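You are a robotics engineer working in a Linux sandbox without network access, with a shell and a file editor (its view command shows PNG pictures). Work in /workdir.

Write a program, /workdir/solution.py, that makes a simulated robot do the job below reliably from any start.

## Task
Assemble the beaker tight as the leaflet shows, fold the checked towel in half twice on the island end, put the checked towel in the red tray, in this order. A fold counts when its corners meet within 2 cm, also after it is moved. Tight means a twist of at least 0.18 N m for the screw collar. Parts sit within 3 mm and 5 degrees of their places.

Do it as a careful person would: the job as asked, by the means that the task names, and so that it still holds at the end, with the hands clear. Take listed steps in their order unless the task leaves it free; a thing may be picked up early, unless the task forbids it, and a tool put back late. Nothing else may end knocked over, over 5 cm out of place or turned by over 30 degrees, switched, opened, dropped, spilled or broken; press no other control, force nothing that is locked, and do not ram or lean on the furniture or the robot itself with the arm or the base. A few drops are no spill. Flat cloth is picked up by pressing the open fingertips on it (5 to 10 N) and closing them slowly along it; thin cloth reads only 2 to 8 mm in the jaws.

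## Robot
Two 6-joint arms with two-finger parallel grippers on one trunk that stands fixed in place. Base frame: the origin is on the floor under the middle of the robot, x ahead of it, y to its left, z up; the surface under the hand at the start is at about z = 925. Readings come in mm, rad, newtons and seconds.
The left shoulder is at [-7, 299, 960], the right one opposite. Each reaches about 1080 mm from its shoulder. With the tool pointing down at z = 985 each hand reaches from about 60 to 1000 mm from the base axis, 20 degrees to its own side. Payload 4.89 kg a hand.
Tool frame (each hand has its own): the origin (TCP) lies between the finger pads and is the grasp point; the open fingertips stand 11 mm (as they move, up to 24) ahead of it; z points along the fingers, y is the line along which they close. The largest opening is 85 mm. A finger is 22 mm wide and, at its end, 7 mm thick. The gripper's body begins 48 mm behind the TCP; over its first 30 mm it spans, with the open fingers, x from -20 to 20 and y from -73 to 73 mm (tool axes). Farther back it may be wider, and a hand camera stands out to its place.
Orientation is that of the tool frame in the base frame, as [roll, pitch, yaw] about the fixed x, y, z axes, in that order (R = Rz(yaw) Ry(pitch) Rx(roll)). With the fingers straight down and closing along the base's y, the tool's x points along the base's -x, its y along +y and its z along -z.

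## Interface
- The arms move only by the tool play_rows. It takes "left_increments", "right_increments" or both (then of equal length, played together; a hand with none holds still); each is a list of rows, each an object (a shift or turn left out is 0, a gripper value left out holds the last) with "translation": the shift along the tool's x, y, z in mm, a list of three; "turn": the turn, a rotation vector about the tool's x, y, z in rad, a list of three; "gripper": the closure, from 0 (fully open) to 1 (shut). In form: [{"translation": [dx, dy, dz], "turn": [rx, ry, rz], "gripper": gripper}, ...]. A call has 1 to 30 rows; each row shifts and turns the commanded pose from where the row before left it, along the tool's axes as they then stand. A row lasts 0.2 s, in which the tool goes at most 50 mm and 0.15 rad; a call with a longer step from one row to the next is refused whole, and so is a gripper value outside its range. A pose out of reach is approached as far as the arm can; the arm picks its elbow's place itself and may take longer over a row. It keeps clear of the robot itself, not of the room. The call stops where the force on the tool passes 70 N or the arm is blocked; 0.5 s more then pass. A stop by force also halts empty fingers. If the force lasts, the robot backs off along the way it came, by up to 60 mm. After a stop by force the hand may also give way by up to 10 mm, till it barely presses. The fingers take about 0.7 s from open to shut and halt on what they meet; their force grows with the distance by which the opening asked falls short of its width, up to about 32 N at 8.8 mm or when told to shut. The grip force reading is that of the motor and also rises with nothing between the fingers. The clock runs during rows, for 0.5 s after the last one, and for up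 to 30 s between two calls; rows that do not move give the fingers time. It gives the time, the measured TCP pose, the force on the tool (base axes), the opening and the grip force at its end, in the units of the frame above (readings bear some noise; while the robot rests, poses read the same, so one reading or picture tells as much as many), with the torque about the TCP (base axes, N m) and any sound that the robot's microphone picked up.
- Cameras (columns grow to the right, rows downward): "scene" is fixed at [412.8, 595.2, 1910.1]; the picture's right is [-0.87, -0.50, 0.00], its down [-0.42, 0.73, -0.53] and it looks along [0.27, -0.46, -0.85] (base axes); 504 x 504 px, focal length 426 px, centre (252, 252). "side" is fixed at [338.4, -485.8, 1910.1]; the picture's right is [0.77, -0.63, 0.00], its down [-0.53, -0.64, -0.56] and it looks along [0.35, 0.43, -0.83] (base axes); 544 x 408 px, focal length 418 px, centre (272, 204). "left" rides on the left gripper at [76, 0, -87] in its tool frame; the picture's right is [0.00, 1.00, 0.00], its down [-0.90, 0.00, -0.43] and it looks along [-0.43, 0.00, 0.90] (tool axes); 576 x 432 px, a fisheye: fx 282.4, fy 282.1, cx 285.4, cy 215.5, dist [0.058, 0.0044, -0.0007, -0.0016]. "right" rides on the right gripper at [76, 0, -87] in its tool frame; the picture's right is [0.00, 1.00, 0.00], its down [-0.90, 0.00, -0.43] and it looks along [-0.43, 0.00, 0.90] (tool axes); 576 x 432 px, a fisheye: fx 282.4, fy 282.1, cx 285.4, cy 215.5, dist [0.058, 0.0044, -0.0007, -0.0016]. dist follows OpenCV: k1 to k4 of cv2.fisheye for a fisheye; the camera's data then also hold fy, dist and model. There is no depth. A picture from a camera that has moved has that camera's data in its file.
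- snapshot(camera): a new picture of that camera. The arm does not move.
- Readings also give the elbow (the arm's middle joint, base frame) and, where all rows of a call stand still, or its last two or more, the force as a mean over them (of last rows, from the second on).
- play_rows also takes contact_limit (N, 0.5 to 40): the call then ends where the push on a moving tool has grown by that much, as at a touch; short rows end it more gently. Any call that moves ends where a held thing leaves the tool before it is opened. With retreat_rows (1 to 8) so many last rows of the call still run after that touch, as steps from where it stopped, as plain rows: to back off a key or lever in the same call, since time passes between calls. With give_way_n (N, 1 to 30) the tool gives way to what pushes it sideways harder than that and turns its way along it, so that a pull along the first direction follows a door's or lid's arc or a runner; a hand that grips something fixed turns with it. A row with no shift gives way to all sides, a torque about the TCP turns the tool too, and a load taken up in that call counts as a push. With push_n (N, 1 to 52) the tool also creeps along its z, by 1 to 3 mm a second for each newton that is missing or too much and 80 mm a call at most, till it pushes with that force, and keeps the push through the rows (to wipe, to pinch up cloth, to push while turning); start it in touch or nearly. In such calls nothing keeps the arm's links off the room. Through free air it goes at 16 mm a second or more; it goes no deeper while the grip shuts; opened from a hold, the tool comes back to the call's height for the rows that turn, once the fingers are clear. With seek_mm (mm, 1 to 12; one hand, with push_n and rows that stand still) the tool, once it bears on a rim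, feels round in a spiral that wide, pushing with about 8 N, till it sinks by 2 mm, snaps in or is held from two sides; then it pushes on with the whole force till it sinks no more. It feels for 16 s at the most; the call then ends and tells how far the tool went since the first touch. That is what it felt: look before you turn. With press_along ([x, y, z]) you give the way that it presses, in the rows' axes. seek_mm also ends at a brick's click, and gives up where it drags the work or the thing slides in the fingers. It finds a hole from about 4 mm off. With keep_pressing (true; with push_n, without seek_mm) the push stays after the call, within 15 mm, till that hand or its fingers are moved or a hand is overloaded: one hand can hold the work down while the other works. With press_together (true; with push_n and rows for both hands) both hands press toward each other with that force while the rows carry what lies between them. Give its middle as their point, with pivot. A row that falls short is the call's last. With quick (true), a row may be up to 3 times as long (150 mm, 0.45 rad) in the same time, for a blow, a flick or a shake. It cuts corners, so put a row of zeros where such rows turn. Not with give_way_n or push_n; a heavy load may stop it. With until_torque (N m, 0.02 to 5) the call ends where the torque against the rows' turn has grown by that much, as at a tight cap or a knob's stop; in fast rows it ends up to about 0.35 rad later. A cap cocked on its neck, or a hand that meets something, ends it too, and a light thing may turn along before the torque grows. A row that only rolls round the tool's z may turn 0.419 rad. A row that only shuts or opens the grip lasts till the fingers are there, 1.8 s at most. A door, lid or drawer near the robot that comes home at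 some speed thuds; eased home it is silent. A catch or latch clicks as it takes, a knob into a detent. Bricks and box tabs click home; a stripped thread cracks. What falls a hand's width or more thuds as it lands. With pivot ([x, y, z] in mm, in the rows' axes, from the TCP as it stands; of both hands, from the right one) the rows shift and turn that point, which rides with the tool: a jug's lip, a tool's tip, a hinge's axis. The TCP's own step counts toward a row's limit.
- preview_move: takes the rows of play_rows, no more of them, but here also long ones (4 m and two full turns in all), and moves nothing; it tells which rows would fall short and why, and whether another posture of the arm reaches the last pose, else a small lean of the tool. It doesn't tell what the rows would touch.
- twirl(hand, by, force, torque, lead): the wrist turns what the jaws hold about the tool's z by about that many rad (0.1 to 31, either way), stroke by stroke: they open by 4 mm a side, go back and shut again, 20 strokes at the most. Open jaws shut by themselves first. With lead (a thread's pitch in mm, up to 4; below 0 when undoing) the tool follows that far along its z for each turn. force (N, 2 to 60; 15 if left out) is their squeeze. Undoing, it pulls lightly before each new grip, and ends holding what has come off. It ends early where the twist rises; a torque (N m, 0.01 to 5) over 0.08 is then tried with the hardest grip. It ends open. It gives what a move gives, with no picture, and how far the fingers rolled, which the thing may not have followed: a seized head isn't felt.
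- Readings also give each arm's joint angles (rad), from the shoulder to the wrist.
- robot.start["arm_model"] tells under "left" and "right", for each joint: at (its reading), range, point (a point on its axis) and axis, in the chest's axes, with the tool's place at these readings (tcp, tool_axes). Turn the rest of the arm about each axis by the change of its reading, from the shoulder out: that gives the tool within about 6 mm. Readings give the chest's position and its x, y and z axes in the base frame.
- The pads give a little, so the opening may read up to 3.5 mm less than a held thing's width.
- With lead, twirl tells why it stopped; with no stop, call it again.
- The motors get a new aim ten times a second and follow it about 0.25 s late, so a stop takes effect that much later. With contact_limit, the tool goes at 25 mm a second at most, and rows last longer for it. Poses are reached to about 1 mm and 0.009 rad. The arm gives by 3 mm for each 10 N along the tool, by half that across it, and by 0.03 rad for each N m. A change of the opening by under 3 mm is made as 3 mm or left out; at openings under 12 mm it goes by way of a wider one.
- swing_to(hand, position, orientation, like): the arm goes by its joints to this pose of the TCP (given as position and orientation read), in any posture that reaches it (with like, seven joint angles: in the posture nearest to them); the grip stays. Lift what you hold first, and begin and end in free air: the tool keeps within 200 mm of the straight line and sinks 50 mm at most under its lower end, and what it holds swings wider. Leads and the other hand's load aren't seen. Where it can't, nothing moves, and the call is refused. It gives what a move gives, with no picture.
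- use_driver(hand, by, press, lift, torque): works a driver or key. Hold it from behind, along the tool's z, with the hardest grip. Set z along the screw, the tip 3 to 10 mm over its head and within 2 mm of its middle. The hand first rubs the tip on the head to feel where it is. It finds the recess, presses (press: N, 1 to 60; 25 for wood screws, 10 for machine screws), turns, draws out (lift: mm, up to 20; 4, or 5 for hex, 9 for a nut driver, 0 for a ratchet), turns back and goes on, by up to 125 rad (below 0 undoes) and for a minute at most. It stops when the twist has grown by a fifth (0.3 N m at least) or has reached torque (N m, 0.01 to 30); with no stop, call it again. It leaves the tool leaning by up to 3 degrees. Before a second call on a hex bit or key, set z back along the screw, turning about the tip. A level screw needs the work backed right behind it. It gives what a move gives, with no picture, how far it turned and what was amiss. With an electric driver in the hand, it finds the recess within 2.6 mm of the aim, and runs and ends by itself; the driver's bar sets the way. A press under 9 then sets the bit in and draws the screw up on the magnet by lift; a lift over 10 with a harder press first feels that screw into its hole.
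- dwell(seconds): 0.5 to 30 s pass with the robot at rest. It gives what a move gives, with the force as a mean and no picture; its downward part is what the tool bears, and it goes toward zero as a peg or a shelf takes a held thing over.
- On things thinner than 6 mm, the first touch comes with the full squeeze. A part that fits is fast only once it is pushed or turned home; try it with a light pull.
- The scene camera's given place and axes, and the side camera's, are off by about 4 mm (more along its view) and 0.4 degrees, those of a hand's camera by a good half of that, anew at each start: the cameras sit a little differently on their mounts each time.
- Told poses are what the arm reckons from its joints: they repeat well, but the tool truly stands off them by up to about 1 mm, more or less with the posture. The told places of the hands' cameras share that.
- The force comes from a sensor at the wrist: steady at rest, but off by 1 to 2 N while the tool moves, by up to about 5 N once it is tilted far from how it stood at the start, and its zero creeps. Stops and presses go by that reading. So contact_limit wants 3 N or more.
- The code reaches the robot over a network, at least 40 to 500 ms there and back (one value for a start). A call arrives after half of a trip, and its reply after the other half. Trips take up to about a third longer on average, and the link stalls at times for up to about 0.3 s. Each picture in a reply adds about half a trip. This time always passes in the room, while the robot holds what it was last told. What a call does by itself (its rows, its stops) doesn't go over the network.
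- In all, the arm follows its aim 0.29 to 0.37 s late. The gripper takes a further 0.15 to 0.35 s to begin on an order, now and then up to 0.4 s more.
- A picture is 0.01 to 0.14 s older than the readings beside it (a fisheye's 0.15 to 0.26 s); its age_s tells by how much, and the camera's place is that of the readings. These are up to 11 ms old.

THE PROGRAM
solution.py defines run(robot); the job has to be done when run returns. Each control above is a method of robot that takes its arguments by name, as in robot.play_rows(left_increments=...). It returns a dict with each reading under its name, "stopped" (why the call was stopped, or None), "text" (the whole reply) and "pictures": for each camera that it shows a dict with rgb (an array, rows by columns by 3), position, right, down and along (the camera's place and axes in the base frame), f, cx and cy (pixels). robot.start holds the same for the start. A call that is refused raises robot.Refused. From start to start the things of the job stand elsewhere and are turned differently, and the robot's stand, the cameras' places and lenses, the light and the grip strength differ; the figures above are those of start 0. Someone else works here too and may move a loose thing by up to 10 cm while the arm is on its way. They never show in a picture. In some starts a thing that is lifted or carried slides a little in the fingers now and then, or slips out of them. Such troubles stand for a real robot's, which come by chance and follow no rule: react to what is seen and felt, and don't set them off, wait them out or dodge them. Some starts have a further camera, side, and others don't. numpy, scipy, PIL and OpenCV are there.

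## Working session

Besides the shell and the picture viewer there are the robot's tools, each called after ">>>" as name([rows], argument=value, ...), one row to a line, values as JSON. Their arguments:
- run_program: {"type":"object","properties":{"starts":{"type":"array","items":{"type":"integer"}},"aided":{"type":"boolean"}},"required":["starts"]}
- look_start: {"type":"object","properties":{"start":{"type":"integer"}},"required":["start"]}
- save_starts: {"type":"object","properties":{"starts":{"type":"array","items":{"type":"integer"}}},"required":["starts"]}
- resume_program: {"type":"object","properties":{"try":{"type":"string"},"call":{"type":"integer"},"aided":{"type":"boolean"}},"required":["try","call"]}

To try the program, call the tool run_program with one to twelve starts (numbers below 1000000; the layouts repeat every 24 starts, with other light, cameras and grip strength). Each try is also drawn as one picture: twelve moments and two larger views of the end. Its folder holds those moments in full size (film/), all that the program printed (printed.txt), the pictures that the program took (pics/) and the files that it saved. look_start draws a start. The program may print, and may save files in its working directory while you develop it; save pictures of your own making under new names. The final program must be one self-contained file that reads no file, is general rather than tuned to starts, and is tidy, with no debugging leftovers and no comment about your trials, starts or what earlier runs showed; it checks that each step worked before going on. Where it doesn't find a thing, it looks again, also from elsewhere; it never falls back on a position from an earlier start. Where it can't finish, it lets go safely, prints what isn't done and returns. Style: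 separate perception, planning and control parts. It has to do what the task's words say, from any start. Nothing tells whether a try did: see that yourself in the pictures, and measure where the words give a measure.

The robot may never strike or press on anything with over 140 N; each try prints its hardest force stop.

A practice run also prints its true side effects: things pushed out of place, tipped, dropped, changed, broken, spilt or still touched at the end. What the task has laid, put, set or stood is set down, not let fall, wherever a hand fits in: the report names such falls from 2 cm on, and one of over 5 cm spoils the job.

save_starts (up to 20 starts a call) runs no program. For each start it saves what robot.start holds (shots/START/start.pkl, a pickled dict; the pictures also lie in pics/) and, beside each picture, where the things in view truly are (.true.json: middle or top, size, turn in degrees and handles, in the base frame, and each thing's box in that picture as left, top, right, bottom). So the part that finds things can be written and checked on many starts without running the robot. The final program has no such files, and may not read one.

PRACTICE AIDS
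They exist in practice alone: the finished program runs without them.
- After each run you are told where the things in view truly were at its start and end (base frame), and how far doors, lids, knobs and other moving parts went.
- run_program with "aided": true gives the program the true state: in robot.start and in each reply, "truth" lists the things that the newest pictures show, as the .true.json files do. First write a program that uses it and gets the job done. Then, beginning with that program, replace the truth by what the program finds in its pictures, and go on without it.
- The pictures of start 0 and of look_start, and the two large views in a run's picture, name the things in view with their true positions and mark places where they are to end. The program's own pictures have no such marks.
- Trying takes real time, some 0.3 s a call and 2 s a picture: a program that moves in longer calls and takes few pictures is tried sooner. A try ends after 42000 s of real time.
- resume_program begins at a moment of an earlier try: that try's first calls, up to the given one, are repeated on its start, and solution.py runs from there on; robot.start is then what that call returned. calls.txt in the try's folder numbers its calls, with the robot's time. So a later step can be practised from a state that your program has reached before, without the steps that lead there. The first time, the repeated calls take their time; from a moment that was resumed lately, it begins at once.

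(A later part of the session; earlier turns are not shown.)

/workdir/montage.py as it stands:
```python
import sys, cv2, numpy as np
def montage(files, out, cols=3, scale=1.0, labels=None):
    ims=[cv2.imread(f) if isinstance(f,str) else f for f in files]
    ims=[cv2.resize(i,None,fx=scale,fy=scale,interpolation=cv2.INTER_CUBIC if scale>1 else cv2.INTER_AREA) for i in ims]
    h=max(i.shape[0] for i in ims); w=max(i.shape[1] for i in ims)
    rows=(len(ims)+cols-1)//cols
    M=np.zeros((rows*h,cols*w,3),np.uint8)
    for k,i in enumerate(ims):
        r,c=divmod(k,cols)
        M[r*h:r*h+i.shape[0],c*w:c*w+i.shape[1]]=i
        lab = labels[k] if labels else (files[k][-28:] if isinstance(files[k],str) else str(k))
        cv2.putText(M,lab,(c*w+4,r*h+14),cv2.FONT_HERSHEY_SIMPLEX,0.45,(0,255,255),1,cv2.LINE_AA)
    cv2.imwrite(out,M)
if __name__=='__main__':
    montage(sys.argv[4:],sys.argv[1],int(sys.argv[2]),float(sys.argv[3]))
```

>>> run_program(starts=[1,2,7,8], aided=true)

```text
start 1: the program ran to its end; ended at 67 s after 49 calls; force stops 0; side effects: none; picture: runs/004_start1/film.png
truly, at the start (base frame, mm): beaker cup middle [633.0, -244.0, 990.0], turned -81.0 degrees; handle ring middle [885.0, -337.0, 970.0], turned -91.0 degrees; spout middle [777.0, -244.0, 957.0], turned -126.0 degrees; screw collar middle [641.0, -393.0, 948.0], turned 57.0 degrees; spout cover middle [766.0, -412.0, 959.0], turned -13.0 degrees; checked towel middle [726.0, 17.0, 926.0], its own corners [[574.0, 220.0, 926.0], [579.0, -192.0, 926.0], [879.0, -188.0, 926.0], [871.0, 224.0, 926.0]], 100% lying open; island end top [690.0, -113.0, 925.0], turned -90.0 degrees; tray top [693.0, 371.0, 929.0], turned -90.0 degrees
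truly, at the end (base frame, mm): beaker cup middle [633.0, -244.0, 990.0], turned -81.0 degrees; handle ring middle [885.0, -337.0, 970.0], turned -91.0 degrees; spout middle [777.0, -244.0, 957.0], turned -126.0 degrees; screw collar middle [641.0, -393.0, 948.0], turned 57.0 degrees; spout cover middle [766.0, -412.0, 959.0], turned -13.0 degrees; checked towel middle [726.0, 17.0, 926.0], its own corners [[574.0, 220.0, 926.0], [579.0, -192.0, 926.0], [879.0, -188.0, 926.0], [871.0, 224.0, 926.0]], 100% lying open; island end top [690.0, -113.0, 925.0], turned -90.0 degrees; tray top [693.0, 371.0, 929.0], turned -90.0 degrees; drying board middle [780.0, -336.0, 957.0], turned -91.0 degrees; orange t-shirt middle [711.0, -589.0, 955.0], its own corners (two of the hem, then the upper outer ends) [[679.0, -600.0, 934.0], [705.0, -607.0, 926.0], [769.0, -675.0, 926.0], [684.0, -489.0, 927.0]], the middle of its top edge [755.0, -572.0, 927.0], 21% lying open; bamboo plant middle [1214.0, -181.0, 1199.0], turned 90.0 degrees
left to [ 380  380 1280] err [-0.2  0.5 -0.1] 0.0017 t 2.2 pics []
right to [ 640.4 -396.  1170. ] err [-0.1 -1.   0.3] 0.0043 t 4.3 pics []
right to [ 640.4 -256.  1170. ] err [-0.7  0.3 -0.3] 0.0065 t 5.8 pics []
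right to [ 760.4 -256.  1170. ] err [0.  0.1 0.1] 0.005 t 7.2 pics []
right to [ 760.4 -396.  1170. ] err [ 0.3 -0.4 -0.3] 0.0021 t 8.7 pics []
right to [ 613. -244. 1130.] err [ 0.3  0.  -0.1] 0.0044 t 10.5 pics []
right to [ 633. -244. 1114.] err [ 0.   0.4 -0.3] 0.003 t 12.9 pics []
right to [ 633. -244. 1114.] err [ 0.2  0.6 -0.3] 0.0019 t 15.5 pics []
right to [ 633. -244. 1114.] err [ 0.4 -0.4 -0.4] 0.0061 t 18.0 pics []
right to [ 613. -244. 1130.] err [-0.6 -0.2  0.1] 0.0069 t 20.6 pics []
right to [ 621. -393. 1130.] err [-0.2 -0.5  0. ] 0.0064 t 22.0 pics []
right to [ 641. -393. 1090.] err [ 0.3  0.8 -0.5] 0.0078 t 24.5 pics []
right to [ 641. -393. 1090.] err [-0.1  0.   0.6] 0.0039 t 27.0 pics []
right to [ 641. -393. 1090.] err [ 0.1 -0.1 -0.1] 0.0064 t 29.6 pics []
right to [ 621. -393. 1130.] err [-0.3 -0.5  0. ] 0.0026 t 32.1 pics []
right to [ 757. -244. 1130.] err [-0.5  1.9  0.2] 0.0044 t 33.8 pics []
right to [ 777. -244. 1090.] err [ 0.4 -1.5  0.1] 0.0036 t 36.5 pics []
right to [ 777. -244. 1090.] err [-0.3  0.5 -0.4] 0.0025 t 39.0 pics []
right to [ 777. -244. 1090.] err [ 0.  -0.3 -0.7] 0.0017 t 41.6 pics []
right to [ 757. -244. 1130.] err [ 0.4 -0.2 -0.3] 0.0058 t 44.1 pics []
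right to [ 746. -412. 1130.] err [ 0.  -0.5  1.4] 0.0043 t 45.6 pics []
right to [ 766. -412. 1090.] err [-0.6  0.  -0.4] 0.0043 t 48.0 pics []
right to [ 766. -412. 1090.] err [-0.2  0.2 -0.3] 0.0071 t 50.6 pics []
right to [ 766. -412. 1090.] err [ 0.1 -0.2 -0.3] 0.0036 t 53.2 pics []
right to [ 746. -412. 1130.] err [0.  0.  0.6] 0.0083 t 55.7 pics []
right to [ 855.1 -338.  1130. ] err [-0.2  1.3 -1.2] 0.0068 t 57.1 pics []
right to [ 875.1 -338.  1089.5] err [-0.3 -0.   0.1] 0.0084 t 59.6 pics []
right to [ 875.1 -338.  1089.5] err [-0.3  0.1  0.1] 0.008 t 62.2 pics []
right to [ 875.1 -338.  1089.5] err [0.  0.1 0.3] 0.0076 t 64.7 pics []
right to [ 855.1 -338.  1130. ] err [ 0.6 -0.1  0.7] 0.0068 t 67.2 pics []

start 2: the program ran to its end; ended at 75 s after 49 calls; force stops 0; side effects: none; picture: runs/004_start2/film.png
truly, at the start (base frame, mm): beaker cup middle [589.0, -241.0, 990.0], turned 102.0 degrees; handle ring middle [820.0, -273.0, 958.0], turned 19.0 degrees; spout middle [700.0, -142.0, 957.0], turned 27.0 degrees; screw collar middle [556.0, -337.0, 944.0], turned 118.0 degrees; spout cover middle [672.0, -257.0, 959.0], turned 10.0 degrees; checked towel middle [676.0, 121.0, 926.0], its own corners [[536.0, 332.0, 926.0], [517.0, -79.0, 926.0], [817.0, -92.0, 926.0], [833.0, 319.0, 926.0]], 100% lying open; island end top [640.0, -12.0, 925.0], turned -90.0 degrees; tray top [672.0, 436.0, 929.0], turned -93.0 degrees; drying board middle [695.0, -224.0, 957.0], turned -85.0 degrees
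truly, at the end (base frame, mm): beaker cup middle [589.0, -241.0, 990.0], turned 102.0 degrees; handle ring middle [820.0, -273.0, 958.0], turned 19.0 degrees; spout middle [700.0, -142.0, 957.0], turned 27.0 degrees; screw collar middle [556.0, -337.0, 944.0], turned 118.0 degrees; spout cover middle [672.0, -257.0, 959.0], turned 10.0 degrees; checked towel middle [676.0, 121.0, 926.0], its own corners [[536.0, 332.0, 926.0], [517.0, -79.0, 926.0], [817.0, -92.0, 926.0], [833.0, 319.0, 926.0]], 100% lying open; island end top [640.0, -12.0, 925.0], turned -90.0 degrees; tray top [672.0, 436.0, 929.0], turned -93.0 degrees; drying board middle [695.0, -224.0, 957.0], turned -85.0 degrees; orange t-shirt middle [661.0, -489.0, 955.0], its own corners (two of the hem, then the upper outer ends) [[629.0, -500.0, 934.0], [655.0, -507.0, 926.0], [719.0, -575.0, 926.0], [634.0, -389.0, 927.0]], the middle of its top edge [705.0, -472.0, 927.0], 21% lying open; bamboo plant middle [1164.0, -81.0, 1199.0], turned 90.0 degrees
left to [ 380  380 1280] err [ 0.2 -0.5 -0.1] 0.0044 t 2.0 pics []
right to [ 567.4 -320.  1170. ] err [ 0.1 -0.3 -0.2] 0.003 t 3.8 pics []
right to [ 567.4 -180.  1170. ] err [ 0.2  0.  -0.3] 0.0023 t 5.6 pics []
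right to [ 687.4 -180.  1170. ] err [-0.2 -0.7  0. ] 0.0026 t 7.2 pics []
right to [ 687.4 -320.  1170. ] err [-1.2  0.2  1.1] 0.0078 t 9.1 pics []
right to [ 569. -241. 1130.] err [ 0.4  0.3 -1.6] 0.0077 t 10.9 pics []
right to [ 589. -241. 1114.] err [ 0.6 -0.3  0.6] 0.0042 t 13.5 pics []
right to [ 589. -241. 1114.] err [-0.5 -0.1 -0.2] 0.0055 t 16.4 pics []
right to [ 589. -241. 1114.] err [ 0.4  0.3 -0.6] 0.0076 t 19.2 pics []
right to [ 569. -241. 1130.] err [-0.2  0.3 -0.1] 0.0055 t 22.0 pics []
right to [ 536. -337. 1130.] err [-0.4 -0.5  0.6] 0.0047 t 23.4 pics []
right to [ 556. -337. 1090.] err [0.5 0.  0. ] 0.0048 t 26.0 pics []
right to [ 556. -337. 1090.] err [ 0.2 -0.1  0.1] 0.0055 t 28.9 pics []
right to [ 556. -337. 1090.] err [ 0.3 -0.1  0. ] 0.0008 t 31.7 pics []
right to [ 536. -337. 1130.] err [-0.6  0.2 -0.4] 0.0065 t 34.5 pics []
right to [ 680. -142. 1130.] err [ 1.2 -0.6 -0.1] 0.01 t 37.5 pics []
right to [ 700. -142. 1090.] err [-0.1 -1.3  0.3] 0.0026 t 40.2 pics []
right to [ 700. -142. 1090.] err [0.5 0.1 0.3] 0.0042 t 43.2 pics []
right to [ 700. -142. 1090.] err [-0.7  1.1  0.9] 0.0025 t 47.0 pics []
right to [ 680. -142. 1130.] err [ 0.  -1.  -0.7] 0.0051 t 49.8 pics []
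right to [ 652. -257. 1130.] err [ 0.3  0.4 -0.2] 0.0092 t 51.2 pics []
right to [ 672. -257. 1090.] err [ 0.  -0.2 -0.4] 0.0043 t 53.8 pics []
right to [ 672. -257. 1090.] err [-0.1 -0.2  0.1] 0.0034 t 56.7 pics []
right to [ 672. -257. 1090.] err [ 0.1 -0.3 -0.1] 0.0033 t 59.5 pics []
right to [ 652. -257. 1130.] err [0.3 0.6 0.5] 0.0039 t 62.3 pics []
right to [ 800. -273. 1130.] err [-0.7 -0.5 -0.1] 0.0047 t 64.0 pics []
right to [ 820. -273. 1090.] err [ 0.4 -0.1  0.2] 0.0026 t 66.6 pics []
right to [ 820. -273. 1090.] err [ 0.3 -0.3  0.4] 0.0026 t 69.4 pics []
right to [ 820. -273. 1090.] err [ 0.5 -0.3  0.3] 0.0071 t 72.2 pics []
right to [ 800. -273. 1130.] err [-0.1  0.1 -0.1] 0.0039 t 75.1 pics []

start 7: the program ran to its end; ended at 74 s after 49 calls; force stops 0; side effects: none; picture: runs/004_start7/film.png
truly, at the start (base frame, mm): beaker cup middle [653.0, -242.0, 990.0], turned 0.0 degrees; handle ring middle [911.0, -266.0, 949.0], turned -10.0 degrees; spout middle [780.0, -261.0, 957.0], turned -98.0 degrees; screw collar middle [640.0, -374.0, 948.0], turned -32.0 degrees; spout cover middle [765.0, -437.0, 959.0], turned -152.0 degrees; checked towel middle [800.0, 13.0, 926.0], its own corners [[651.0, 217.0, 926.0], [650.0, -194.0, 926.0], [950.0, -194.0, 926.0], [948.0, 217.0, 926.0]], 100% lying open; island end top [740.0, -113.0, 925.0], turned -90.0 degrees; tray top [695.0, 359.0, 929.0], turned -85.0 degrees
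truly, at the end (base frame, mm): beaker cup middle [653.0, -242.0, 990.0], turned 0.0 degrees; handle ring middle [911.0, -266.0, 949.0], turned -10.0 degrees; spout middle [780.0, -261.0, 957.0], turned -98.0 degrees; screw collar middle [640.0, -374.0, 948.0], turned -32.0 degrees; spout cover middle [765.0, -437.0, 959.0], turned -152.0 degrees; checked towel middle [800.0, 13.0, 926.0], its own corners [[651.0, 217.0, 926.0], [650.0, -194.0, 926.0], [950.0, -194.0, 926.0], [948.0, 217.0, 926.0]], 100% lying open; island end top [740.0, -113.0, 925.0], turned -90.0 degrees; tray top [695.0, 359.0, 929.0], turned -85.0 degrees; drying board middle [787.0, -335.0, 957.0], turned -93.0 degrees; orange t-shirt middle [761.0, -589.0, 955.0], its own corners (two of the hem, then the upper outer ends) [[729.0, -600.0, 934.0], [755.0, -607.0, 926.0], [819.0, -675.0, 926.0], [734.0, -489.0, 927.0]], the middle of its top edge [805.0, -572.0, 927.0], 21% lying open; bamboo plant middle [1264.0, -181.0, 1199.0], turned 90.0 degrees
left to [ 380  380 1280] err [-0.8 -0.2  0.4] 0.0062 t 2.1 pics []
right to [ 649.8 -386.  1170. ] err [-0.3 -0.4 -0.2] 0.0026 t 4.0 pics []
right to [ 649.8 -246.  1170. ] err [0.1 0.9 0.3] 0.0036 t 5.7 pics []
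right to [ 769.8 -246.  1170. ] err [-0.2 -0.4  0.2] 0.0021 t 7.2 pics []
right to [ 769.8 -386.  1170. ] err [ 0.1 -0.7 -1.1] 0.0036 t 8.9 pics []
right to [ 633. -242. 1130.] err [ 0.2  0.6 -0.9] 0.0026 t 10.8 pics []
right to [ 653. -242. 1114.] err [-0.2 -0.2  0.9] 0.0069 t 13.3 pics []
right to [ 653. -242. 1114.] err [-0.1 -0.4 -0.6] 0.0053 t 16.1 pics []
right to [ 653. -242. 1114.] err [-0.3 -0.5  0.9] 0.0086 t 18.8 pics []
right to [ 633. -242. 1130.] err [ 0.1  0.3 -0.5] 0.0023 t 21.5 pics []
right to [ 620. -374. 1130.] err [0.2 0.9 0.1] 0.0039 t 23.7 pics []
right to [ 640. -374. 1090.] err [-1.2 -0.7 -0.4] 0.0043 t 27.0 pics []
right to [ 640. -374. 1090.] err [ 0.7  0.4 -0.6] 0.0033 t 29.8 pics []
right to [ 640. -374. 1090.] err [ 0.  -0.5  0. ] 0.0054 t 32.5 pics []
right to [ 620. -374. 1130.] err [-0.4  0.1 -0.4] 0.006 t 35.2 pics []
right to [ 760. -261. 1130.] err [ 0.9  0.1 -0.8] 0.0068 t 37.0 pics []
right to [ 780. -261. 1090.] err [-0.2  0.2  0.3] 0.0026 t 39.5 pics []
right to [ 780. -261. 1090.] err [-0.1  0.1  0.4] 0.0021 t 42.3 pics []
right to [ 780. -261. 1090.] err [-0.6 -0.2  0.3] 0.0032 t 45.0 pics []
right to [ 760. -261. 1130.] err [ 0.1 -0.1 -0.1] 0.003 t 47.7 pics []
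right to [ 745. -437. 1130.] err [0.8 0.9 0. ] 0.0044 t 50.0 pics []
right to [ 765. -437. 1090.] err [-0.6 -1.3 -0.7] 0.0017 t 53.4 pics []
right to [ 765. -437. 1090.] err [-0.1  0.3  0.2] 0.0007 t 56.1 pics []
right to [ 765. -437. 1090.] err [ 0.  -0.3  0.5] 0.0068 t 58.8 pics []
right to [ 745. -437. 1130.] err [0.7 0.1 0.2] 0.0095 t 61.5 pics []
right to [ 871.5 -269.5 1130. ] err [-0.8  0.9 -0.1] 0.0065 t 63.3 pics []
right to [ 891.5 -269.5 1088. ] err [ 0.1  0.1 -0.2] 0.0064 t 65.8 pics []
right to [ 891.5 -269.5 1088. ] err [ 0.1 -0.1 -0.4] 0.0066 t 68.5 pics []
right to [ 891.5 -269.5 1088. ] err [0.  0.2 0.2] 0.0055 t 71.5 pics []
right to [ 871.5 -269.5 1130. ] err [ 0.4 -0.1  0.3] 0.0054 t 74.2 pics []

start 8: the program ran to its end; ended at 78 s after 49 calls; force stops 0; side effects: none; picture: runs/004_start8/film.png
truly, at the start (base frame, mm): beaker cup middle [671.0, -261.0, 990.0], turned -177.0 degrees; handle ring middle [888.0, -186.0, 942.0], turned 158.0 degrees; spout middle [772.0, -281.0, 957.0], turned -79.0 degrees; screw collar middle [670.0, -353.0, 948.0], turned -114.0 degrees; spout cover middle [778.0, -432.0, 959.0], turned 139.0 degrees; checked towel middle [800.0, 13.0, 926.0], its own corners [[651.0, 217.0, 926.0], [650.0, -194.0, 926.0], [950.0, -194.0, 926.0], [948.0, 217.0, 926.0]], 100% lying open; island end top [740.0, -113.0, 925.0], turned -90.0 degrees; tray top [718.0, 354.0, 929.0], turned -89.0 degrees; drying board middle [773.0, -337.0, 957.0], turned -79.0 degrees
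truly, at the end (base frame, mm): beaker cup middle [671.0, -261.0, 990.0], turned -177.0 degrees; handle ring middle [888.0, -186.0, 942.0], turned 158.0 degrees; spout middle [772.0, -281.0, 957.0], turned -79.0 degrees; screw collar middle [670.0, -353.0, 948.0], turned -114.0 degrees; spout cover middle [778.0, -432.0, 959.0], turned 139.0 degrees; checked towel middle [800.0, 13.0, 926.0], its own corners [[651.0, 217.0, 926.0], [650.0, -194.0, 926.0], [950.0, -194.0, 926.0], [948.0, 217.0, 926.0]], 100% lying open; island end top [740.0, -113.0, 925.0], turned -90.0 degrees; tray top [718.0, 354.0, 929.0], turned -89.0 degrees; drying board middle [773.0, -337.0, 957.0], turned -79.0 degrees; bamboo plant middle [1264.0, -181.0, 1199.0], turned 90.0 degrees; orange t-shirt middle [761.0, -589.0, 955.0], its own corners (two of the hem, then the upper outer ends) [[729.0, -600.0, 934.0], [755.0, -607.0, 926.0], [819.0, -675.0, 926.0], [734.0, -489.0, 927.0]], the middle of its top edge [805.0, -572.0, 927.0], 21% lying open
left to [ 380  380 1280] err [-0.1 -0.2  0.2] 0.0042 t 2.3 pics []
right to [ 655.8 -372.6 1170. ] err [ 0.1 -0.3 -0.3] 0.0013 t 4.1 pics []
right to [ 655.8 -232.6 1170. ] err [-0.7  0.5  0. ] 0.0044 t 6.0 pics []
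right to [ 775.8 -232.6 1170. ] err [-0.5  0.1 -0.1] 0.0064 t 7.7 pics []
right to [ 775.8 -372.6 1170. ] err [0.4 0.1 0.4] 0.003 t 9.6 pics []
right to [ 651. -261. 1130.] err [ 0.5 -0.7 -0.6] 0.0043 t 11.4 pics []
right to [ 671. -261. 1114.] err [-0.3  0.6  0.9] 0.0053 t 14.0 pics []
right to [ 671. -261. 1114.] err [ 0.2 -0.1 -1.2] 0.0062 t 16.9 pics []
right to [ 671. -261. 1114.] err [0.6 0.1 0.2] 0.0056 t 19.8 pics []
right to [ 651. -261. 1130.] err [-0.3 -0.2  0.7] 0.0044 t 22.6 pics []
right to [ 650. -353. 1130.] err [ 0.2 -0.7  0.2] 0.0034 t 24.1 pics []
right to [ 670. -353. 1090.] err [-0.3  0.3 -0.5] 0.0056 t 26.7 pics []
right to [ 670. -353. 1090.] err [0.3 0.4 0.5] 0.0058 t 29.6 pics []
right to [ 670. -353. 1090.] err [-0.5  0.3 -0.2] 0.0051 t 32.4 pics []
right to [ 650. -353. 1130.] err [ 0.1 -0.5  0.4] 0.0074 t 35.3 pics []
right to [ 752. -281. 1130.] err [ 0.   0.1 -0.7] 0.0085 t 36.7 pics []
right to [ 772. -281. 1090.] err [ 0.3 -0.2 -0.5] 0.0033 t 39.3 pics []
right to [ 772. -281. 1090.] err [0.  0.2 1. ] 0.0077 t 42.2 pics []
right to [ 772. -281. 1090.] err [ 0.   0.2 -0.5] 0.006 t 45.0 pics []
right to [ 752. -281. 1130.] err [-0.4 -0.3  0.3] 0.0049 t 47.9 pics []
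right to [ 758. -432. 1130.] err [0.5 0.3 0.3] 0.0034 t 50.4 pics []
right to [ 778. -432. 1090.] err [-0.2  0.6 -0.6] 0.0064 t 53.9 pics []
right to [ 778. -432. 1090.] err [ 0.  -0.1  0. ] 0.0021 t 56.8 pics []
right to [ 778. -432. 1090.] err [ 0.1 -0.2  0.9] 0.0063 t 59.6 pics []
right to [ 758. -432. 1130.] err [-0.2 -0.7 -0.6] 0.006 t 62.5 pics []
right to [ 848.9 -191.4 1130. ] err [ 0.6 -0.9  0.7] 0.0036 t 65.4 pics []
right to [ 868.9 -191.4 1088. ] err [-0.3  0.   0.3] 0.0041 t 68.0 pics []
right to [ 868.9 -191.4 1088. ] err [-0.3  0.2 -0.1] 0.0049 t 71.0 pics []
right to [ 868.9 -191.4 1088. ] err [ 0.3  1.3 -0.3] 0.0058 t 74.7 pics []
right to [ 848.9 -191.4 1130. ] err [ 0.1  0.  -0.5] 0.0065 t 77.6 pics []
```

```bash
cd /workdir && python3 - <<'EOF'
import cv2,glob
from montage import montage
ims=[];lab=[]
for s,idx in ((1,(-3,-2,-1)),(7,(-3,-2,-1)),(8,(-3,-2,-1)),(2,(8,9,10))):
    fs=sorted(glob.glob(f'runs/004_start{s}/pics/*_right.png'))
    for i in idx:
        ims.append(cv2.imread(fs[i])[90:330,165:405]); lab.append(f'{s} {fs[i][-13:]}')
montage(ims,'v/m1.png',6,1.1,lab)
EOF
```

```text
(no output)
```

View /workdir/v/m1.png

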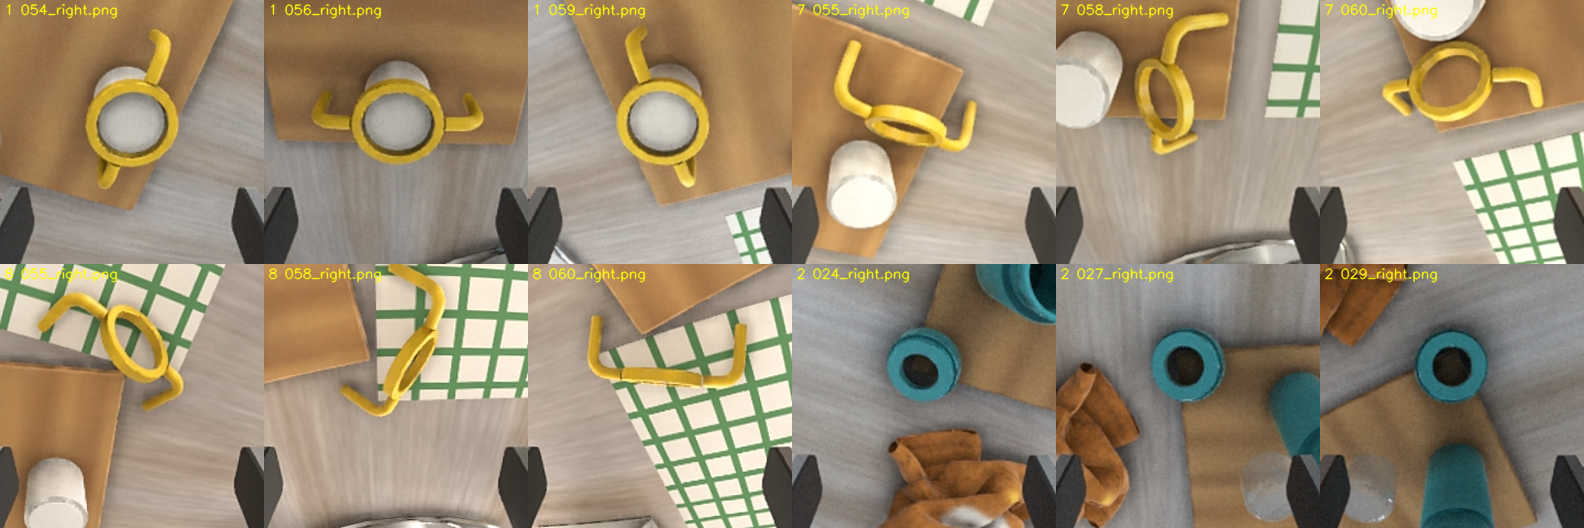

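```bash
cd /workdir && cat > dev/base0.py <<'EOF'
import numpy as np, cv2, pickle
from scipy.spatial.transform import Rotation as Rot
np.set_printoptions(precision=2,suppress=True,linewidth=160)
LOG=open('log.txt','w')
def log(*a): print(*a,file=LOG,flush=True)
def unit(v):
    v=np.asarray(v,float); return v/np.linalg.norm(v)
def rot(axis,ang): return Rot.from_rotvec(unit(axis)*ang).as_matrix()
DOWN=np.diag([-1.,1.,-1.])
def down(yaw=0.,pitch=0.):
    return rot([0,0,1],yaw)@rot([0,1,0],-pitch)@DOWN
CAM=np.array([76.,0,-87]); CAM_AX=unit([-0.43,0,0.90])
def closure(w): return float(np.clip(1-w/85.2,0,1))
class Rig:
    def __init__(s,robot):
        s.r=robot; s.last=robot.start; s.n=0
    def pose(s,h):
        return np.array(s.last[h+'_position'],float), Rot.from_euler('xyz',s.last[h+'_orientation']).as_matrix()
    def state(s,h,tag=''):
        L=s.last
        log(f"{L['time']:.1f}",tag,h,L[h+'_position'],L[h+'_orientation'],'F',L[h+'_ft_force'],'M',L[h+'_moment'],'w',L[h+'_grip_width'],L[h+'_gripper_force'],'STOP '+str(L['stopped']) if L['stopped'] else '',
            [l for l in L['text'].split('\n') if not l.startswith(('left','right','chest','time'))])
    def play(s,**k):
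        s.last=s.r.play_rows(**k)
        return s.last
    def rows(s,p0,R0,p1,R1,step=45,turn=0.14,grip=None):
        rv=Rot.from_matrix(R0.T@R1).as_rotvec()
        n=int(max(1,np.ceil(np.linalg.norm(p1-p0)/step),np.ceil(np.linalg.norm(rv)/turn)))
        out=[];R=R0
        for i in range(n):
            row={'translation':(R.T@(p1-p0)/n).tolist(),'turn':(rv/n).tolist()}
            if grip is not None: row['gripper']=grip
            out.append(row); R=R@Rot.from_rotvec(rv/n).as_matrix()
        return out
    def move(s,h,p,R=None,step=45,grip=None,tag='move',**k):
        p0,R0=s.pose(h)
        if R is None: R=R0
        rows=s.rows(p0,R0,np.array(p,float),R,step,grip=grip)
        for i in range(0,len(rows),30):
            s.play(**{h+'_increments':rows[i:i+30]},**k)
            if s.last['stopped']: break
        s.state(h,tag+str(np.round(p,1)))
        return s.last
    def by(s,h,d,**k): return s.move(h,s.pose(h)[0]+np.array(d),**k)
    def grip(s,h,c,n=1,**k):
        cs=np.linspace(closure(s.last[h+'_grip_width']),c,n+1)[1:]
        s.play(**{h+'_increments':[{'gripper':float(x)} for x in cs]},**k); s.state(h,f'grip{c:.2f}')
    def snap(s,c):
        s.last=s.r.snapshot(camera=c)
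        return s.last['pictures'][c]
    def look(s,h,target,R,dist):
        p=np.array(target,float)-dist*(R@CAM_AX)-R@CAM
        s.move(h,p,R)
        return s.snap(h)
    def truth(s,cam='scene',show=None):
        s.snap(cam)
        T={t['name']:t for t in s.last.get('truth',[])}
        for n,t in T.items():
            if show and any(x in n for x in show): log('   T',n,{k:v for k,v in t.items() if k not in('name','box','size','corners')})
        return T
EOF
cat dev/base0.py > solution.py; cat >> solution.py <<'EOF'
ALL=['cup','ring','spout','collar']
def run(robot):
    g=Rig(robot); h='right'
    T={t['name']:np.array(t.get('centre',[0,0,0])) for t in robot.start['truth']}
    Rl=down(-np.pi/2,np.radians(90-25.5))
    g.move('left',[550,200,1200],down(-np.pi/2,0.5))
    g.look('left',[550,-100,1150],Rl,190)
    cup=T['beaker cup']
    def show(z):
        g.move(h,[550,-200,z],down()); g.move(h,[550,-100,z],down(np.pi/2)); g.snap('left')
        g.move(h,[550,-100,z+50],down(np.pi/2)); g.snap('left')
        g.move(h,[550,-200,z+50],down(np.pi/2))
    def pick(p,yaw,w):
        g.move(h,[p[0],p[1],1100 if p[0]<850 else 1050],down(yaw),grip=closure(w))
        g.move(h,p,down(yaw),step=20); g.grip(h,1.0); g.snap(h); g.by(h,[0,0,40],step=20); g.move(h,[p[0]-50,p[1],1130])
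    # ring
    p=T['handle ring']; pick([p[0],p[1],998],np.pi/2,85)
    g.move(h,[550,-200,1170],down()); g.move(h,[550,-100,1170],down()); g.snap('left'); g.move(h,[550,-200,1170],down())
    g.move(h,[cup[0],cup[1],1070],down()); g.move(h,[cup[0],cup[1],1065],down()); g.snap(h)
    g.move(h,[cup[0],cup[1],1010],step=3,contact_limit=4); g.truth('side',ALL)
    g.grip(h,0.05); g.by(h,[0,0,80]); g.truth('right',ALL)
    # spout
    p=T['spout']; pick([p[0],p[1],985],0,50); show(1170)
    g.move(h,[cup[0],cup[1],1110],down()); g.snap(h)
    g.move(h,[cup[0],cup[1],1060],step=3,contact_limit=4); g.truth('side',ALL)
    g.grip(h,0.5); g.by(h,[0,0,60]); g.truth('right',ALL)
    # collar
    p=T['screw collar']; pick([p[0],p[1],960],0,85); show(1160)
    g.move(h,[cup[0],cup[1],1120],down()); g.snap(h)
    g.move(h,[cup[0],cup[1],1030],step=3,contact_limit=4); g.truth('side',ALL)
EOF
```

```text
(no output)
```

>>> run_program(starts=[1], aided=true)

```text
start 1: the program crashed; ended at 5 s after 3 calls; force stops 0; side effects: none; picture: runs/005_start1/film.png
truly, at the start (base frame, mm): beaker cup middle [633.0, -244.0, 990.0], turned -81.0 degrees; handle ring middle [885.0, -337.0, 970.0], turned -91.0 degrees; spout middle [777.0, -244.0, 957.0], turned -126.0 degrees; screw collar middle [641.0, -393.0, 948.0], turned 57.0 degrees; spout cover middle [766.0, -412.0, 959.0], turned -13.0 degrees; checked towel middle [726.0, 17.0, 926.0], its own corners [[574.0, 220.0, 926.0], [579.0, -192.0, 926.0], [879.0, -188.0, 926.0], [871.0, 224.0, 926.0]], 100% lying open; island end top [690.0, -113.0, 925.0], turned -90.0 degrees; tray top [693.0, 371.0, 929.0], turned -90.0 degrees
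truly, at the end (base frame, mm): beaker cup middle [633.0, -244.0, 990.0], turned -81.0 degrees; handle ring middle [885.0, -337.0, 970.0], turned -91.0 degrees; spout middle [777.0, -244.0, 957.0], turned -126.0 degrees; screw collar middle [641.0, -393.0, 948.0], turned 57.0 degrees; spout cover middle [766.0, -412.0, 959.0], turned -13.0 degrees; checked towel middle [726.0, 17.0, 926.0], its own corners [[574.0, 220.0, 926.0], [579.0, -192.0, 926.0], [879.0, -188.0, 926.0], [871.0, 224.0, 926.0]], 100% lying open; island end top [690.0, -113.0, 925.0], turned -90.0 degrees; tray top [693.0, 371.0, 929.0], turned -90.0 degrees
Traceback (most recent call last):
  File "solution.py", line 77, in run
    p=T['handle ring']; pick([p[0],p[1],998],np.pi/2,85)
                        ~~~~^^^^^^^^^^^^^^^^^^^^^^^^^^^^
  File "solution.py", line 74, in pick
    g.move(h,[p[0],p[1],1100 if p[0]<850 else 1050],down(yaw),grip=closure(w))
    ~~~~~~^^^^^^^^^^^^^^^^^^^^^^^^^^^^^^^^^^^^^^^^^^^^^^^^^^^^^^^^^^^^^^^^^^^^
  File "solution.py", line 36, in move
    p0,R0=s.pose(h)
          ~~~~~~^^^
  File "solution.py", line 18, in pose
    return np.array(s.last[h+'_position'],float), Rot.from_euler('xyz',s.last[h+'_orientation']).as_matrix()
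                    ~~~~~~^^^^^^^^^^^^^^^
KeyError: 'right_position'
```

```bash
cd /workdir && python3 - <<'EOF'
for f in ('dev/base0.py','solution.py'):
    s=open(f).read()
    s=s.replace("""        s.last=s.r.snapshot(camera=c)
        return s.last['pictures'][c]""","""        s.shot=s.r.snapshot(camera=c)
        return s.shot['pictures'][c]""").replace("s.last.get('truth',[])","s.shot.get('truth',[])")
    open(f,'w').write(s)
EOF
```

```text
(no output)
```

>>> run_program(starts=[1], aided=true)

```text
start 1: the program ran to its end; ended at 79 s after 56 calls; force stops 0; side effects: du collar is still touched; picture: runs/006_start1/film.png
truly, at the start (base frame, mm): beaker cup middle [633.0, -244.0, 990.0], turned -81.0 degrees; handle ring middle [885.0, -337.0, 970.0], turned -91.0 degrees; spout middle [777.0, -244.0, 957.0], turned -126.0 degrees; screw collar middle [641.0, -393.0, 948.0], turned 57.0 degrees; spout cover middle [766.0, -412.0, 959.0], turned -13.0 degrees; checked towel middle [726.0, 17.0, 926.0], its own corners [[574.0, 220.0, 926.0], [579.0, -192.0, 926.0], [879.0, -188.0, 926.0], [871.0, 224.0, 926.0]], 100% lying open; island end top [690.0, -113.0, 925.0], turned -90.0 degrees; tray top [693.0, 371.0, 929.0], turned -90.0 degrees
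truly, at the end (base frame, mm): beaker cup middle [633.0, -244.0, 990.0], turned -81.0 degrees; handle ring middle [633.0, -244.0, 1005.0], turned 179.0 degrees; spout middle [634.0, -244.0, 1056.0], turned -126.0 degrees; screw collar middle [634.0, -244.0, 1054.0], turned 56.0 degrees; spout cover middle [766.0, -412.0, 959.0], turned -13.0 degrees; checked towel middle [726.0, 17.0, 926.0], its own corners [[574.0, 220.0, 926.0], [579.0, -192.0, 926.0], [879.0, -188.0, 926.0], [871.0, 224.0, 926.0]], 100% lying open; island end top [690.0, -113.0, 925.0], turned -90.0 degrees; tray top [693.0, 371.0, 929.0], turned -90.0 degrees; drying board middle [780.0, -336.0, 957.0], turned -91.0 degrees; orange t-shirt middle [711.0, -589.0, 955.0], its own corners (two of the hem, then the upper outer ends) [[679.0, -600.0, 934.0], [705.0, -607.0, 926.0], [769.0, -675.0, 926.0], [684.0, -489.0, 927.0]], the middle of its top edge [755.0, -572.0, 927.0], 21% lying open
```

```bash
cd /workdir && r=runs/006_start1; grep -E "grip|STOP|  T " $r/log.txt | cut -c1-330; ls $r/pics/*_left.png; python3 - <<'EOF'
import cv2,glob
from montage import montage
fs=sorted(glob.glob('runs/006_start1/pics/*_left.png'))[2:]
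ims=[cv2.rotate(cv2.imread(f),cv2.ROTATE_180)[70:290,180:400] for f in fs]
montage(ims,'v/m1.png',3,2.3)
EOF
```

```text
13.3 grip1.00 right [885.8, -337.2, 997.7] [3.135, 0.002, -1.571] F [-0.1, -0.5, 0.3] M [0.07, -0.02, 0.02] w 59.6 37.9  []
27.0 move[ 633. -244. 1010.] right [633.1, -244.3, 1032.4] [-3.141, 0.0, -3.14] F [0.2, -0.4, 0.6] M [0.06, 0.04, 0.02] w 59.6 37.2 STOP stopped in row 13 (right hand): the force on the tool changed by as much as was asked; the commanded pose now lies on the row's line, as far along as the tool got ["stopped in row 13 (right han
   T beaker cup {'centre': [633.0, -244.0, 990.0], 'yaw': -81.0, 'tilt': 0, 'foot_top_z': [937.0, 1044.0]}
   T handle ring {'centre': [634.0, -244.0, 1005.0], 'yaw': 179.0, 'tilt': 0, 'foot_top_z': [977.0, 1032.0]}
   T spout {'centre': [777.0, -244.0, 957.0], 'yaw': -126.0, 'tilt': 0, 'foot_top_z': [937.0, 977.0]}
   T screw collar {'centre': [641.0, -393.0, 948.0], 'yaw': 57.0, 'tilt': 0, 'foot_top_z': [937.0, 958.0]}
   T spout cover {'centre': [766.0, -412.0, 959.0], 'yaw': -13.0, 'tilt': 0, 'foot_top_z': [937.0, 981.0]}
28.4 grip0.05 right [633.1, -244.3, 1032.4] [-3.141, 0.0, -3.14] F [0.3, -0.4, 0.2] M [0.04, 0.05, 0.02] w 81.5 0.0  []
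   T beaker cup {'centre': [633.0, -244.0, 990.0], 'yaw': -81.0, 'tilt': 0, 'foot_top_z': [937.0, 1044.0]}
   T handle ring {'centre': [634.0, -244.0, 1005.0], 'yaw': 179.0, 'tilt': 0, 'foot_top_z': [977.0, 1032.0]}
   T spout {'centre': [777.0, -244.0, 957.0], 'yaw': -126.0, 'tilt': 0, 'foot_top_z': [937.0, 977.0]}
   T screw collar {'centre': [641.0, -393.0, 948.0], 'yaw': 57.0, 'tilt': 0, 'foot_top_z': [937.0, 958.0]}
   T spout cover {'centre': [766.0, -412.0, 959.0], 'yaw': -13.0, 'tilt': 0, 'foot_top_z': [937.0, 981.0]}
34.5 grip1.00 right [776.9, -244.2, 985.5] [3.138, 0.005, 3.133] F [-0.6, -0.6, 0.7] M [0.09, -0.05, 0.01] w 14.8 37.6  []
51.1 move[ 633. -244. 1060.] right [633.4, -244.4, 1084.3] [-3.14, 0.002, -3.14] F [0.2, -0.2, 0.9] M [0.0, 0.05, 0.02] w 14.8 38.0 STOP stopped in row 11 (right hand): the force on the tool changed by as much as was asked; the commanded pose now lies on the row's line, as far along as the tool got ["stopped in row 11 (right han
   T beaker cup {'centre': [633.0, -244.0, 991.0], 'yaw': -81.0, 'tilt': 0, 'foot_top_z': [937.0, 1044.0]}
   T handle ring {'centre': [634.0, -244.0, 1005.0], 'yaw': 179.0, 'tilt': 0, 'foot_top_z': [977.0, 1032.0]}
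   T spout {'centre': [634.0, -244.0, 1056.0], 'yaw': -126.0, 'tilt': 0, 'foot_top_z': [1036.0, 1076.0]}
   T screw collar {'centre': [641.0, -393.0, 948.0], 'yaw': 57.0, 'tilt': 0, 'foot_top_z': [937.0, 958.0]}
   T spout cover {'centre': [766.0, -412.0, 959.0], 'yaw': -13.0, 'tilt': 0, 'foot_top_z': [937.0, 981.0]}
52.5 grip0.50 right [633.4, -244.3, 1084.3] [3.142, 0.002, -3.14] F [0.3, -0.2, 0.1] M [0.01, 0.05, 0.02] w 42.0 0.0  []
   T beaker cup {'centre': [633.0, -244.0, 990.0], 'yaw': -81.0, 'tilt': 0, 'foot_top_z': [937.0, 1044.0]}
   T handle ring {'centre': [633.0, -244.0, 1005.0], 'yaw': 179.0, 'tilt': 0, 'foot_top_z': [977.0, 1032.0]}
   T spout {'centre': [634.0, -244.0, 1056.0], 'yaw': -126.0, 'tilt': 0, 'foot_top_z': [1036.0, 1076.0]}
   T screw collar {'centre': [641.0, -393.0, 948.0], 'yaw': 57.0, 'tilt': 0, 'foot_top_z': [937.0, 958.0]}
   T spout cover {'centre': [766.0, -412.0, 959.0], 'yaw': -13.0, 'tilt': 0, 'foot_top_z': [937.0, 981.0]}
59.8 grip1.00 right [640.3, -393.3, 959.8] [-3.14, 0.002, -3.14] F [0.1, 0.3, 0.1] M [-0.05, 0.01, 0.0] w 58.0 37.9  []
79.4 move[ 633. -244. 1030.] right [633.2, -244.1, 1066.1] [-3.14, -0.003, -3.14] F [-0.1, -0.3, -0.3] M [0.03, -0.02, 0.01] w 58.0 37.5 STOP stopped in row 21 (right hand): the force on the tool changed by as much as was asked; the commanded pose now lies on the row's line, as far along as the tool got ["stopped in row 21 (righ
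   T beaker cup {'centre': [633.0, -244.0, 990.0], 'yaw': -81.0, 'tilt': 0, 'foot_top_z': [937.0, 1044.0]}
   T handle ring {'centre': [633.0, -244.0, 1005.0], 'yaw': 179.0, 'tilt': 0, 'foot_top_z': [977.0, 1032.0]}
   T spout {'centre': [634.0, -244.0, 1056.0], 'yaw': -126.0, 'tilt': 0, 'foot_top_z': [1036.0, 1076.0]}
   T screw collar {'centre': [634.0, -244.0, 1054.0], 'yaw': 56.0, 'tilt': 2, 'foot_top_z': [1042.0, 1066.0]}
   T spout cover {'centre': [766.0, -412.0, 959.0], 'yaw': -13.0, 'tilt': 0, 'foot_top_z': [937.0, 981.0]}
runs/006_start1/pics/000_left.png
runs/006_start1/pics/003_left.png
runs/006_start1/pics/015_left.png
runs/006_start1/pics/036_left.png
runs/006_start1/pics/038_left.png
runs/006_start1/pics/059_left.png
runs/006_start1/pics/061_left.png
```

View /workdir/v/m1.png

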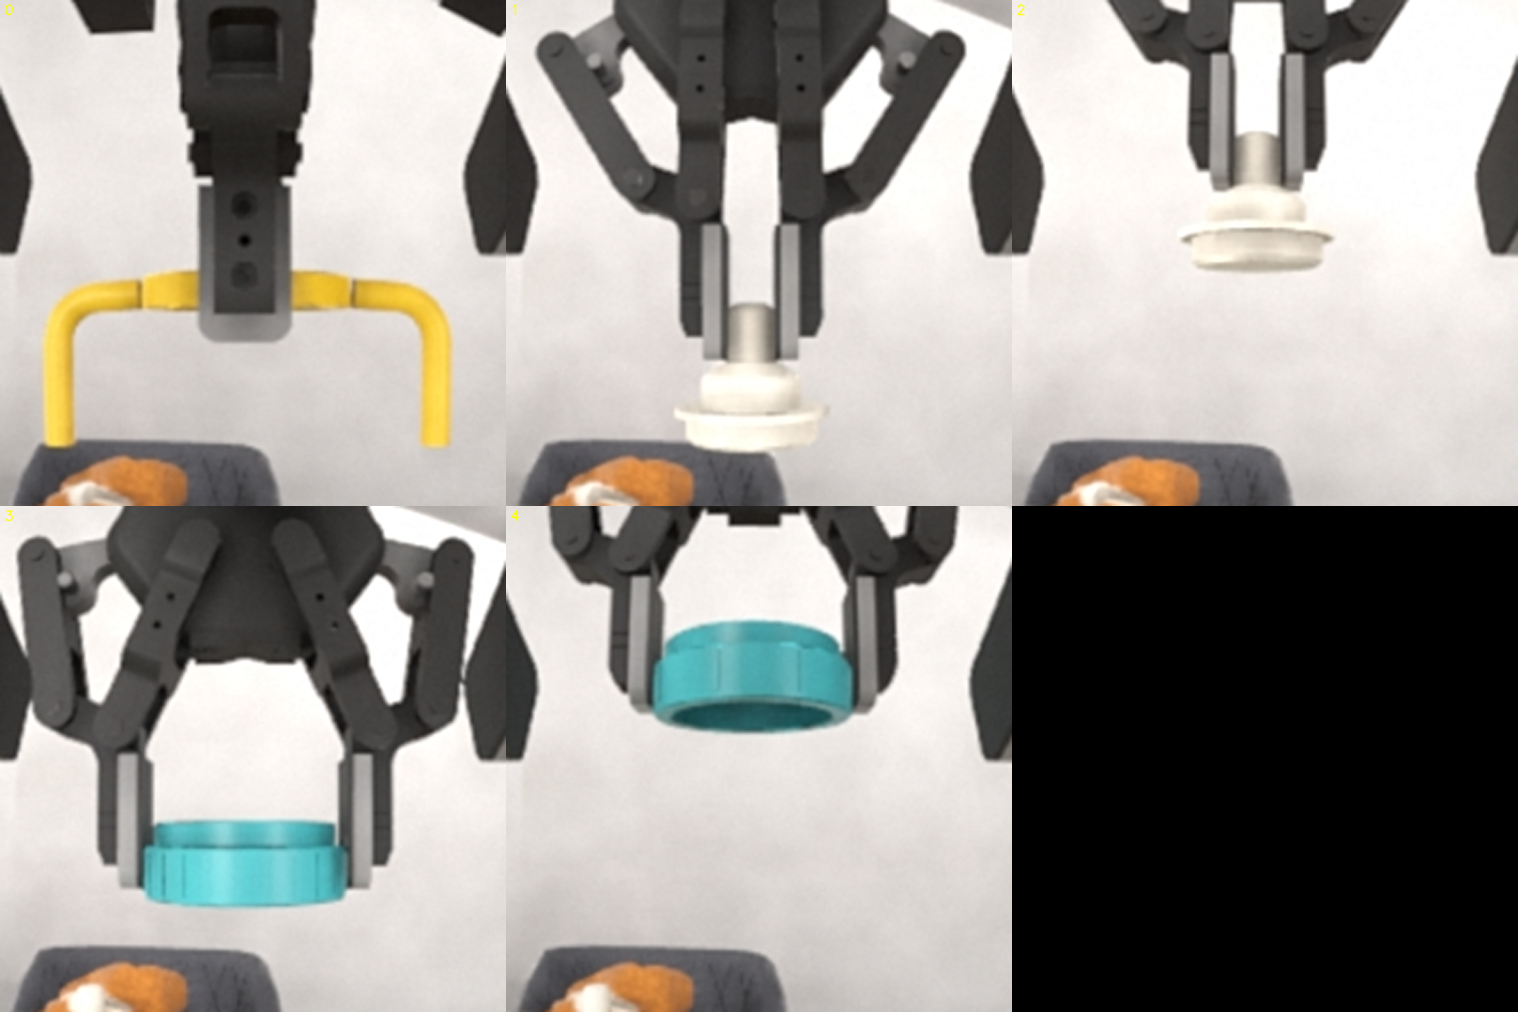

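```bash
cd /workdir && cat > dev/cam.py <<'EOF'
import json, cv2, numpy as np
def load(path):
    d=json.load(open(path.replace('.png','.json')))
    d={k:(np.array(v) if isinstance(v,list) else v) for k,v in d.items()}
    d['rgb']=cv2.imread(path)[:,:,::-1].copy()
    return d
def project(p,X):
    X=np.asarray(X,float)-p['position']
    x,y,z=X@p['right'],X@p['down'],X@p['along']
    if 'dist' in p:
        r=np.hypot(x,y)+1e-9; t=np.arctan2(r,z); k=p['dist']; t2=t*t
        td=t*(1+t2*(k[0]+t2*(k[1]+t2*(k[2]+t2*k[3]))))
        return np.stack([p['f']*td*x/r+p['cx'],p['fy']*td*y/r+p['cy']],-1)
    return np.stack([p['f']*x/z+p['cx']-.5,p['f']*y/z+p['cy']-.5],-1)
def plane(p,o,u,v,ur,vr,s,grid=10):
    a=np.arange(ur[0],ur[1],1/s); b=np.arange(vr[0],vr[1],1/s)
    X=np.array(o)+a[None,:,None]*np.array(u)+b[:,None,None]*np.array(v)
    uv=project(p,X).astype(np.float32)
    im=cv2.remap(p['rgb'][:,:,::-1],uv[...,0],uv[...,1],cv2.INTER_CUBIC)
    if grid:
        o2=im.copy()
        for x in np.arange(np.ceil(ur[0]/grid)*grid,ur[1],grid):
            i=int(round((x-ur[0])*s)); cv2.line(o2,(i,0),(i,im.shape[0]),(0,0,255),1); cv2.putText(im,str(int(x)),(i+1,im.shape[0]-3),0,0.35,(255,0,0))
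        for y in np.arange(np.ceil(vr[0]/grid)*grid,vr[1],grid):
            i=int(round((y-vr[0])*s)); cv2.line(o2,(0,i),(im.shape[1],i),(0,0,255),1); cv2.putText(im,str(int(y)),(0,i-1),0,0.35,(255,0,0))
        im=cv2.addWeighted(im,0.7,o2,0.3,0)
    return im
EOF
python3 - <<'EOF'
import sys; sys.path.insert(0,'dev')
from cam import *
from montage import montage
r='runs/006_start1/pics/'
a=plane(load(r+'015_left.png'),[550,-100,1170],[-1,0,0],[0,0,-1],(-70,70),(-15,65),7)
b=plane(load(r+'036_left.png'),[550,-100,1170],[-1,0,0],[0,0,-1],(-35,35),(-15,65),7)
c=plane(load(r+'059_left.png'),[550,-100,1160],[-1,0,0],[0,0,-1],(-50,50),(-30,35),7)
M=np.zeros((560+455,1470,3),np.uint8); M[:560,:980]=a; M[:560,980:]=b; M[560:,:700]=c
d=plane(load(r+'036_left.png'),[550,-100,1170],[-1,0,0],[0,0,-1],(-80,80),(-70,25),4.7)
M[560:560+d.shape[0],710:710+d.shape[1]]=d
cv2.imwrite('v/m1.png',M)
EOF
tail -4 runs/006_start1/calls.txt
cat dev/base0.py > solution.py; cat >> solution.py <<'EOF'
ALL=['cup','ring','spout','collar']
def run(robot):
    g=Rig(robot); h='right'
    g.look('left',[633,-244,1030],down(-np.pi/2,np.radians(55)),260)
    g.play(right_increments=[{}]*8,push_n=12); g.state(h,'push'); g.truth('left',ALL)
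    for i in range(6):
        g.play(right_increments=[{'turn':[0,0,0.12]}]*4,push_n=12,until_torque=0.3); g.state(h,'turn'); g.truth('left',['cup','collar'])
EOF
```

```text
53 74.5 s play_rows
54 74.6 s snapshot
55 79.4 s play_rows
56 79.4 s snapshot
```

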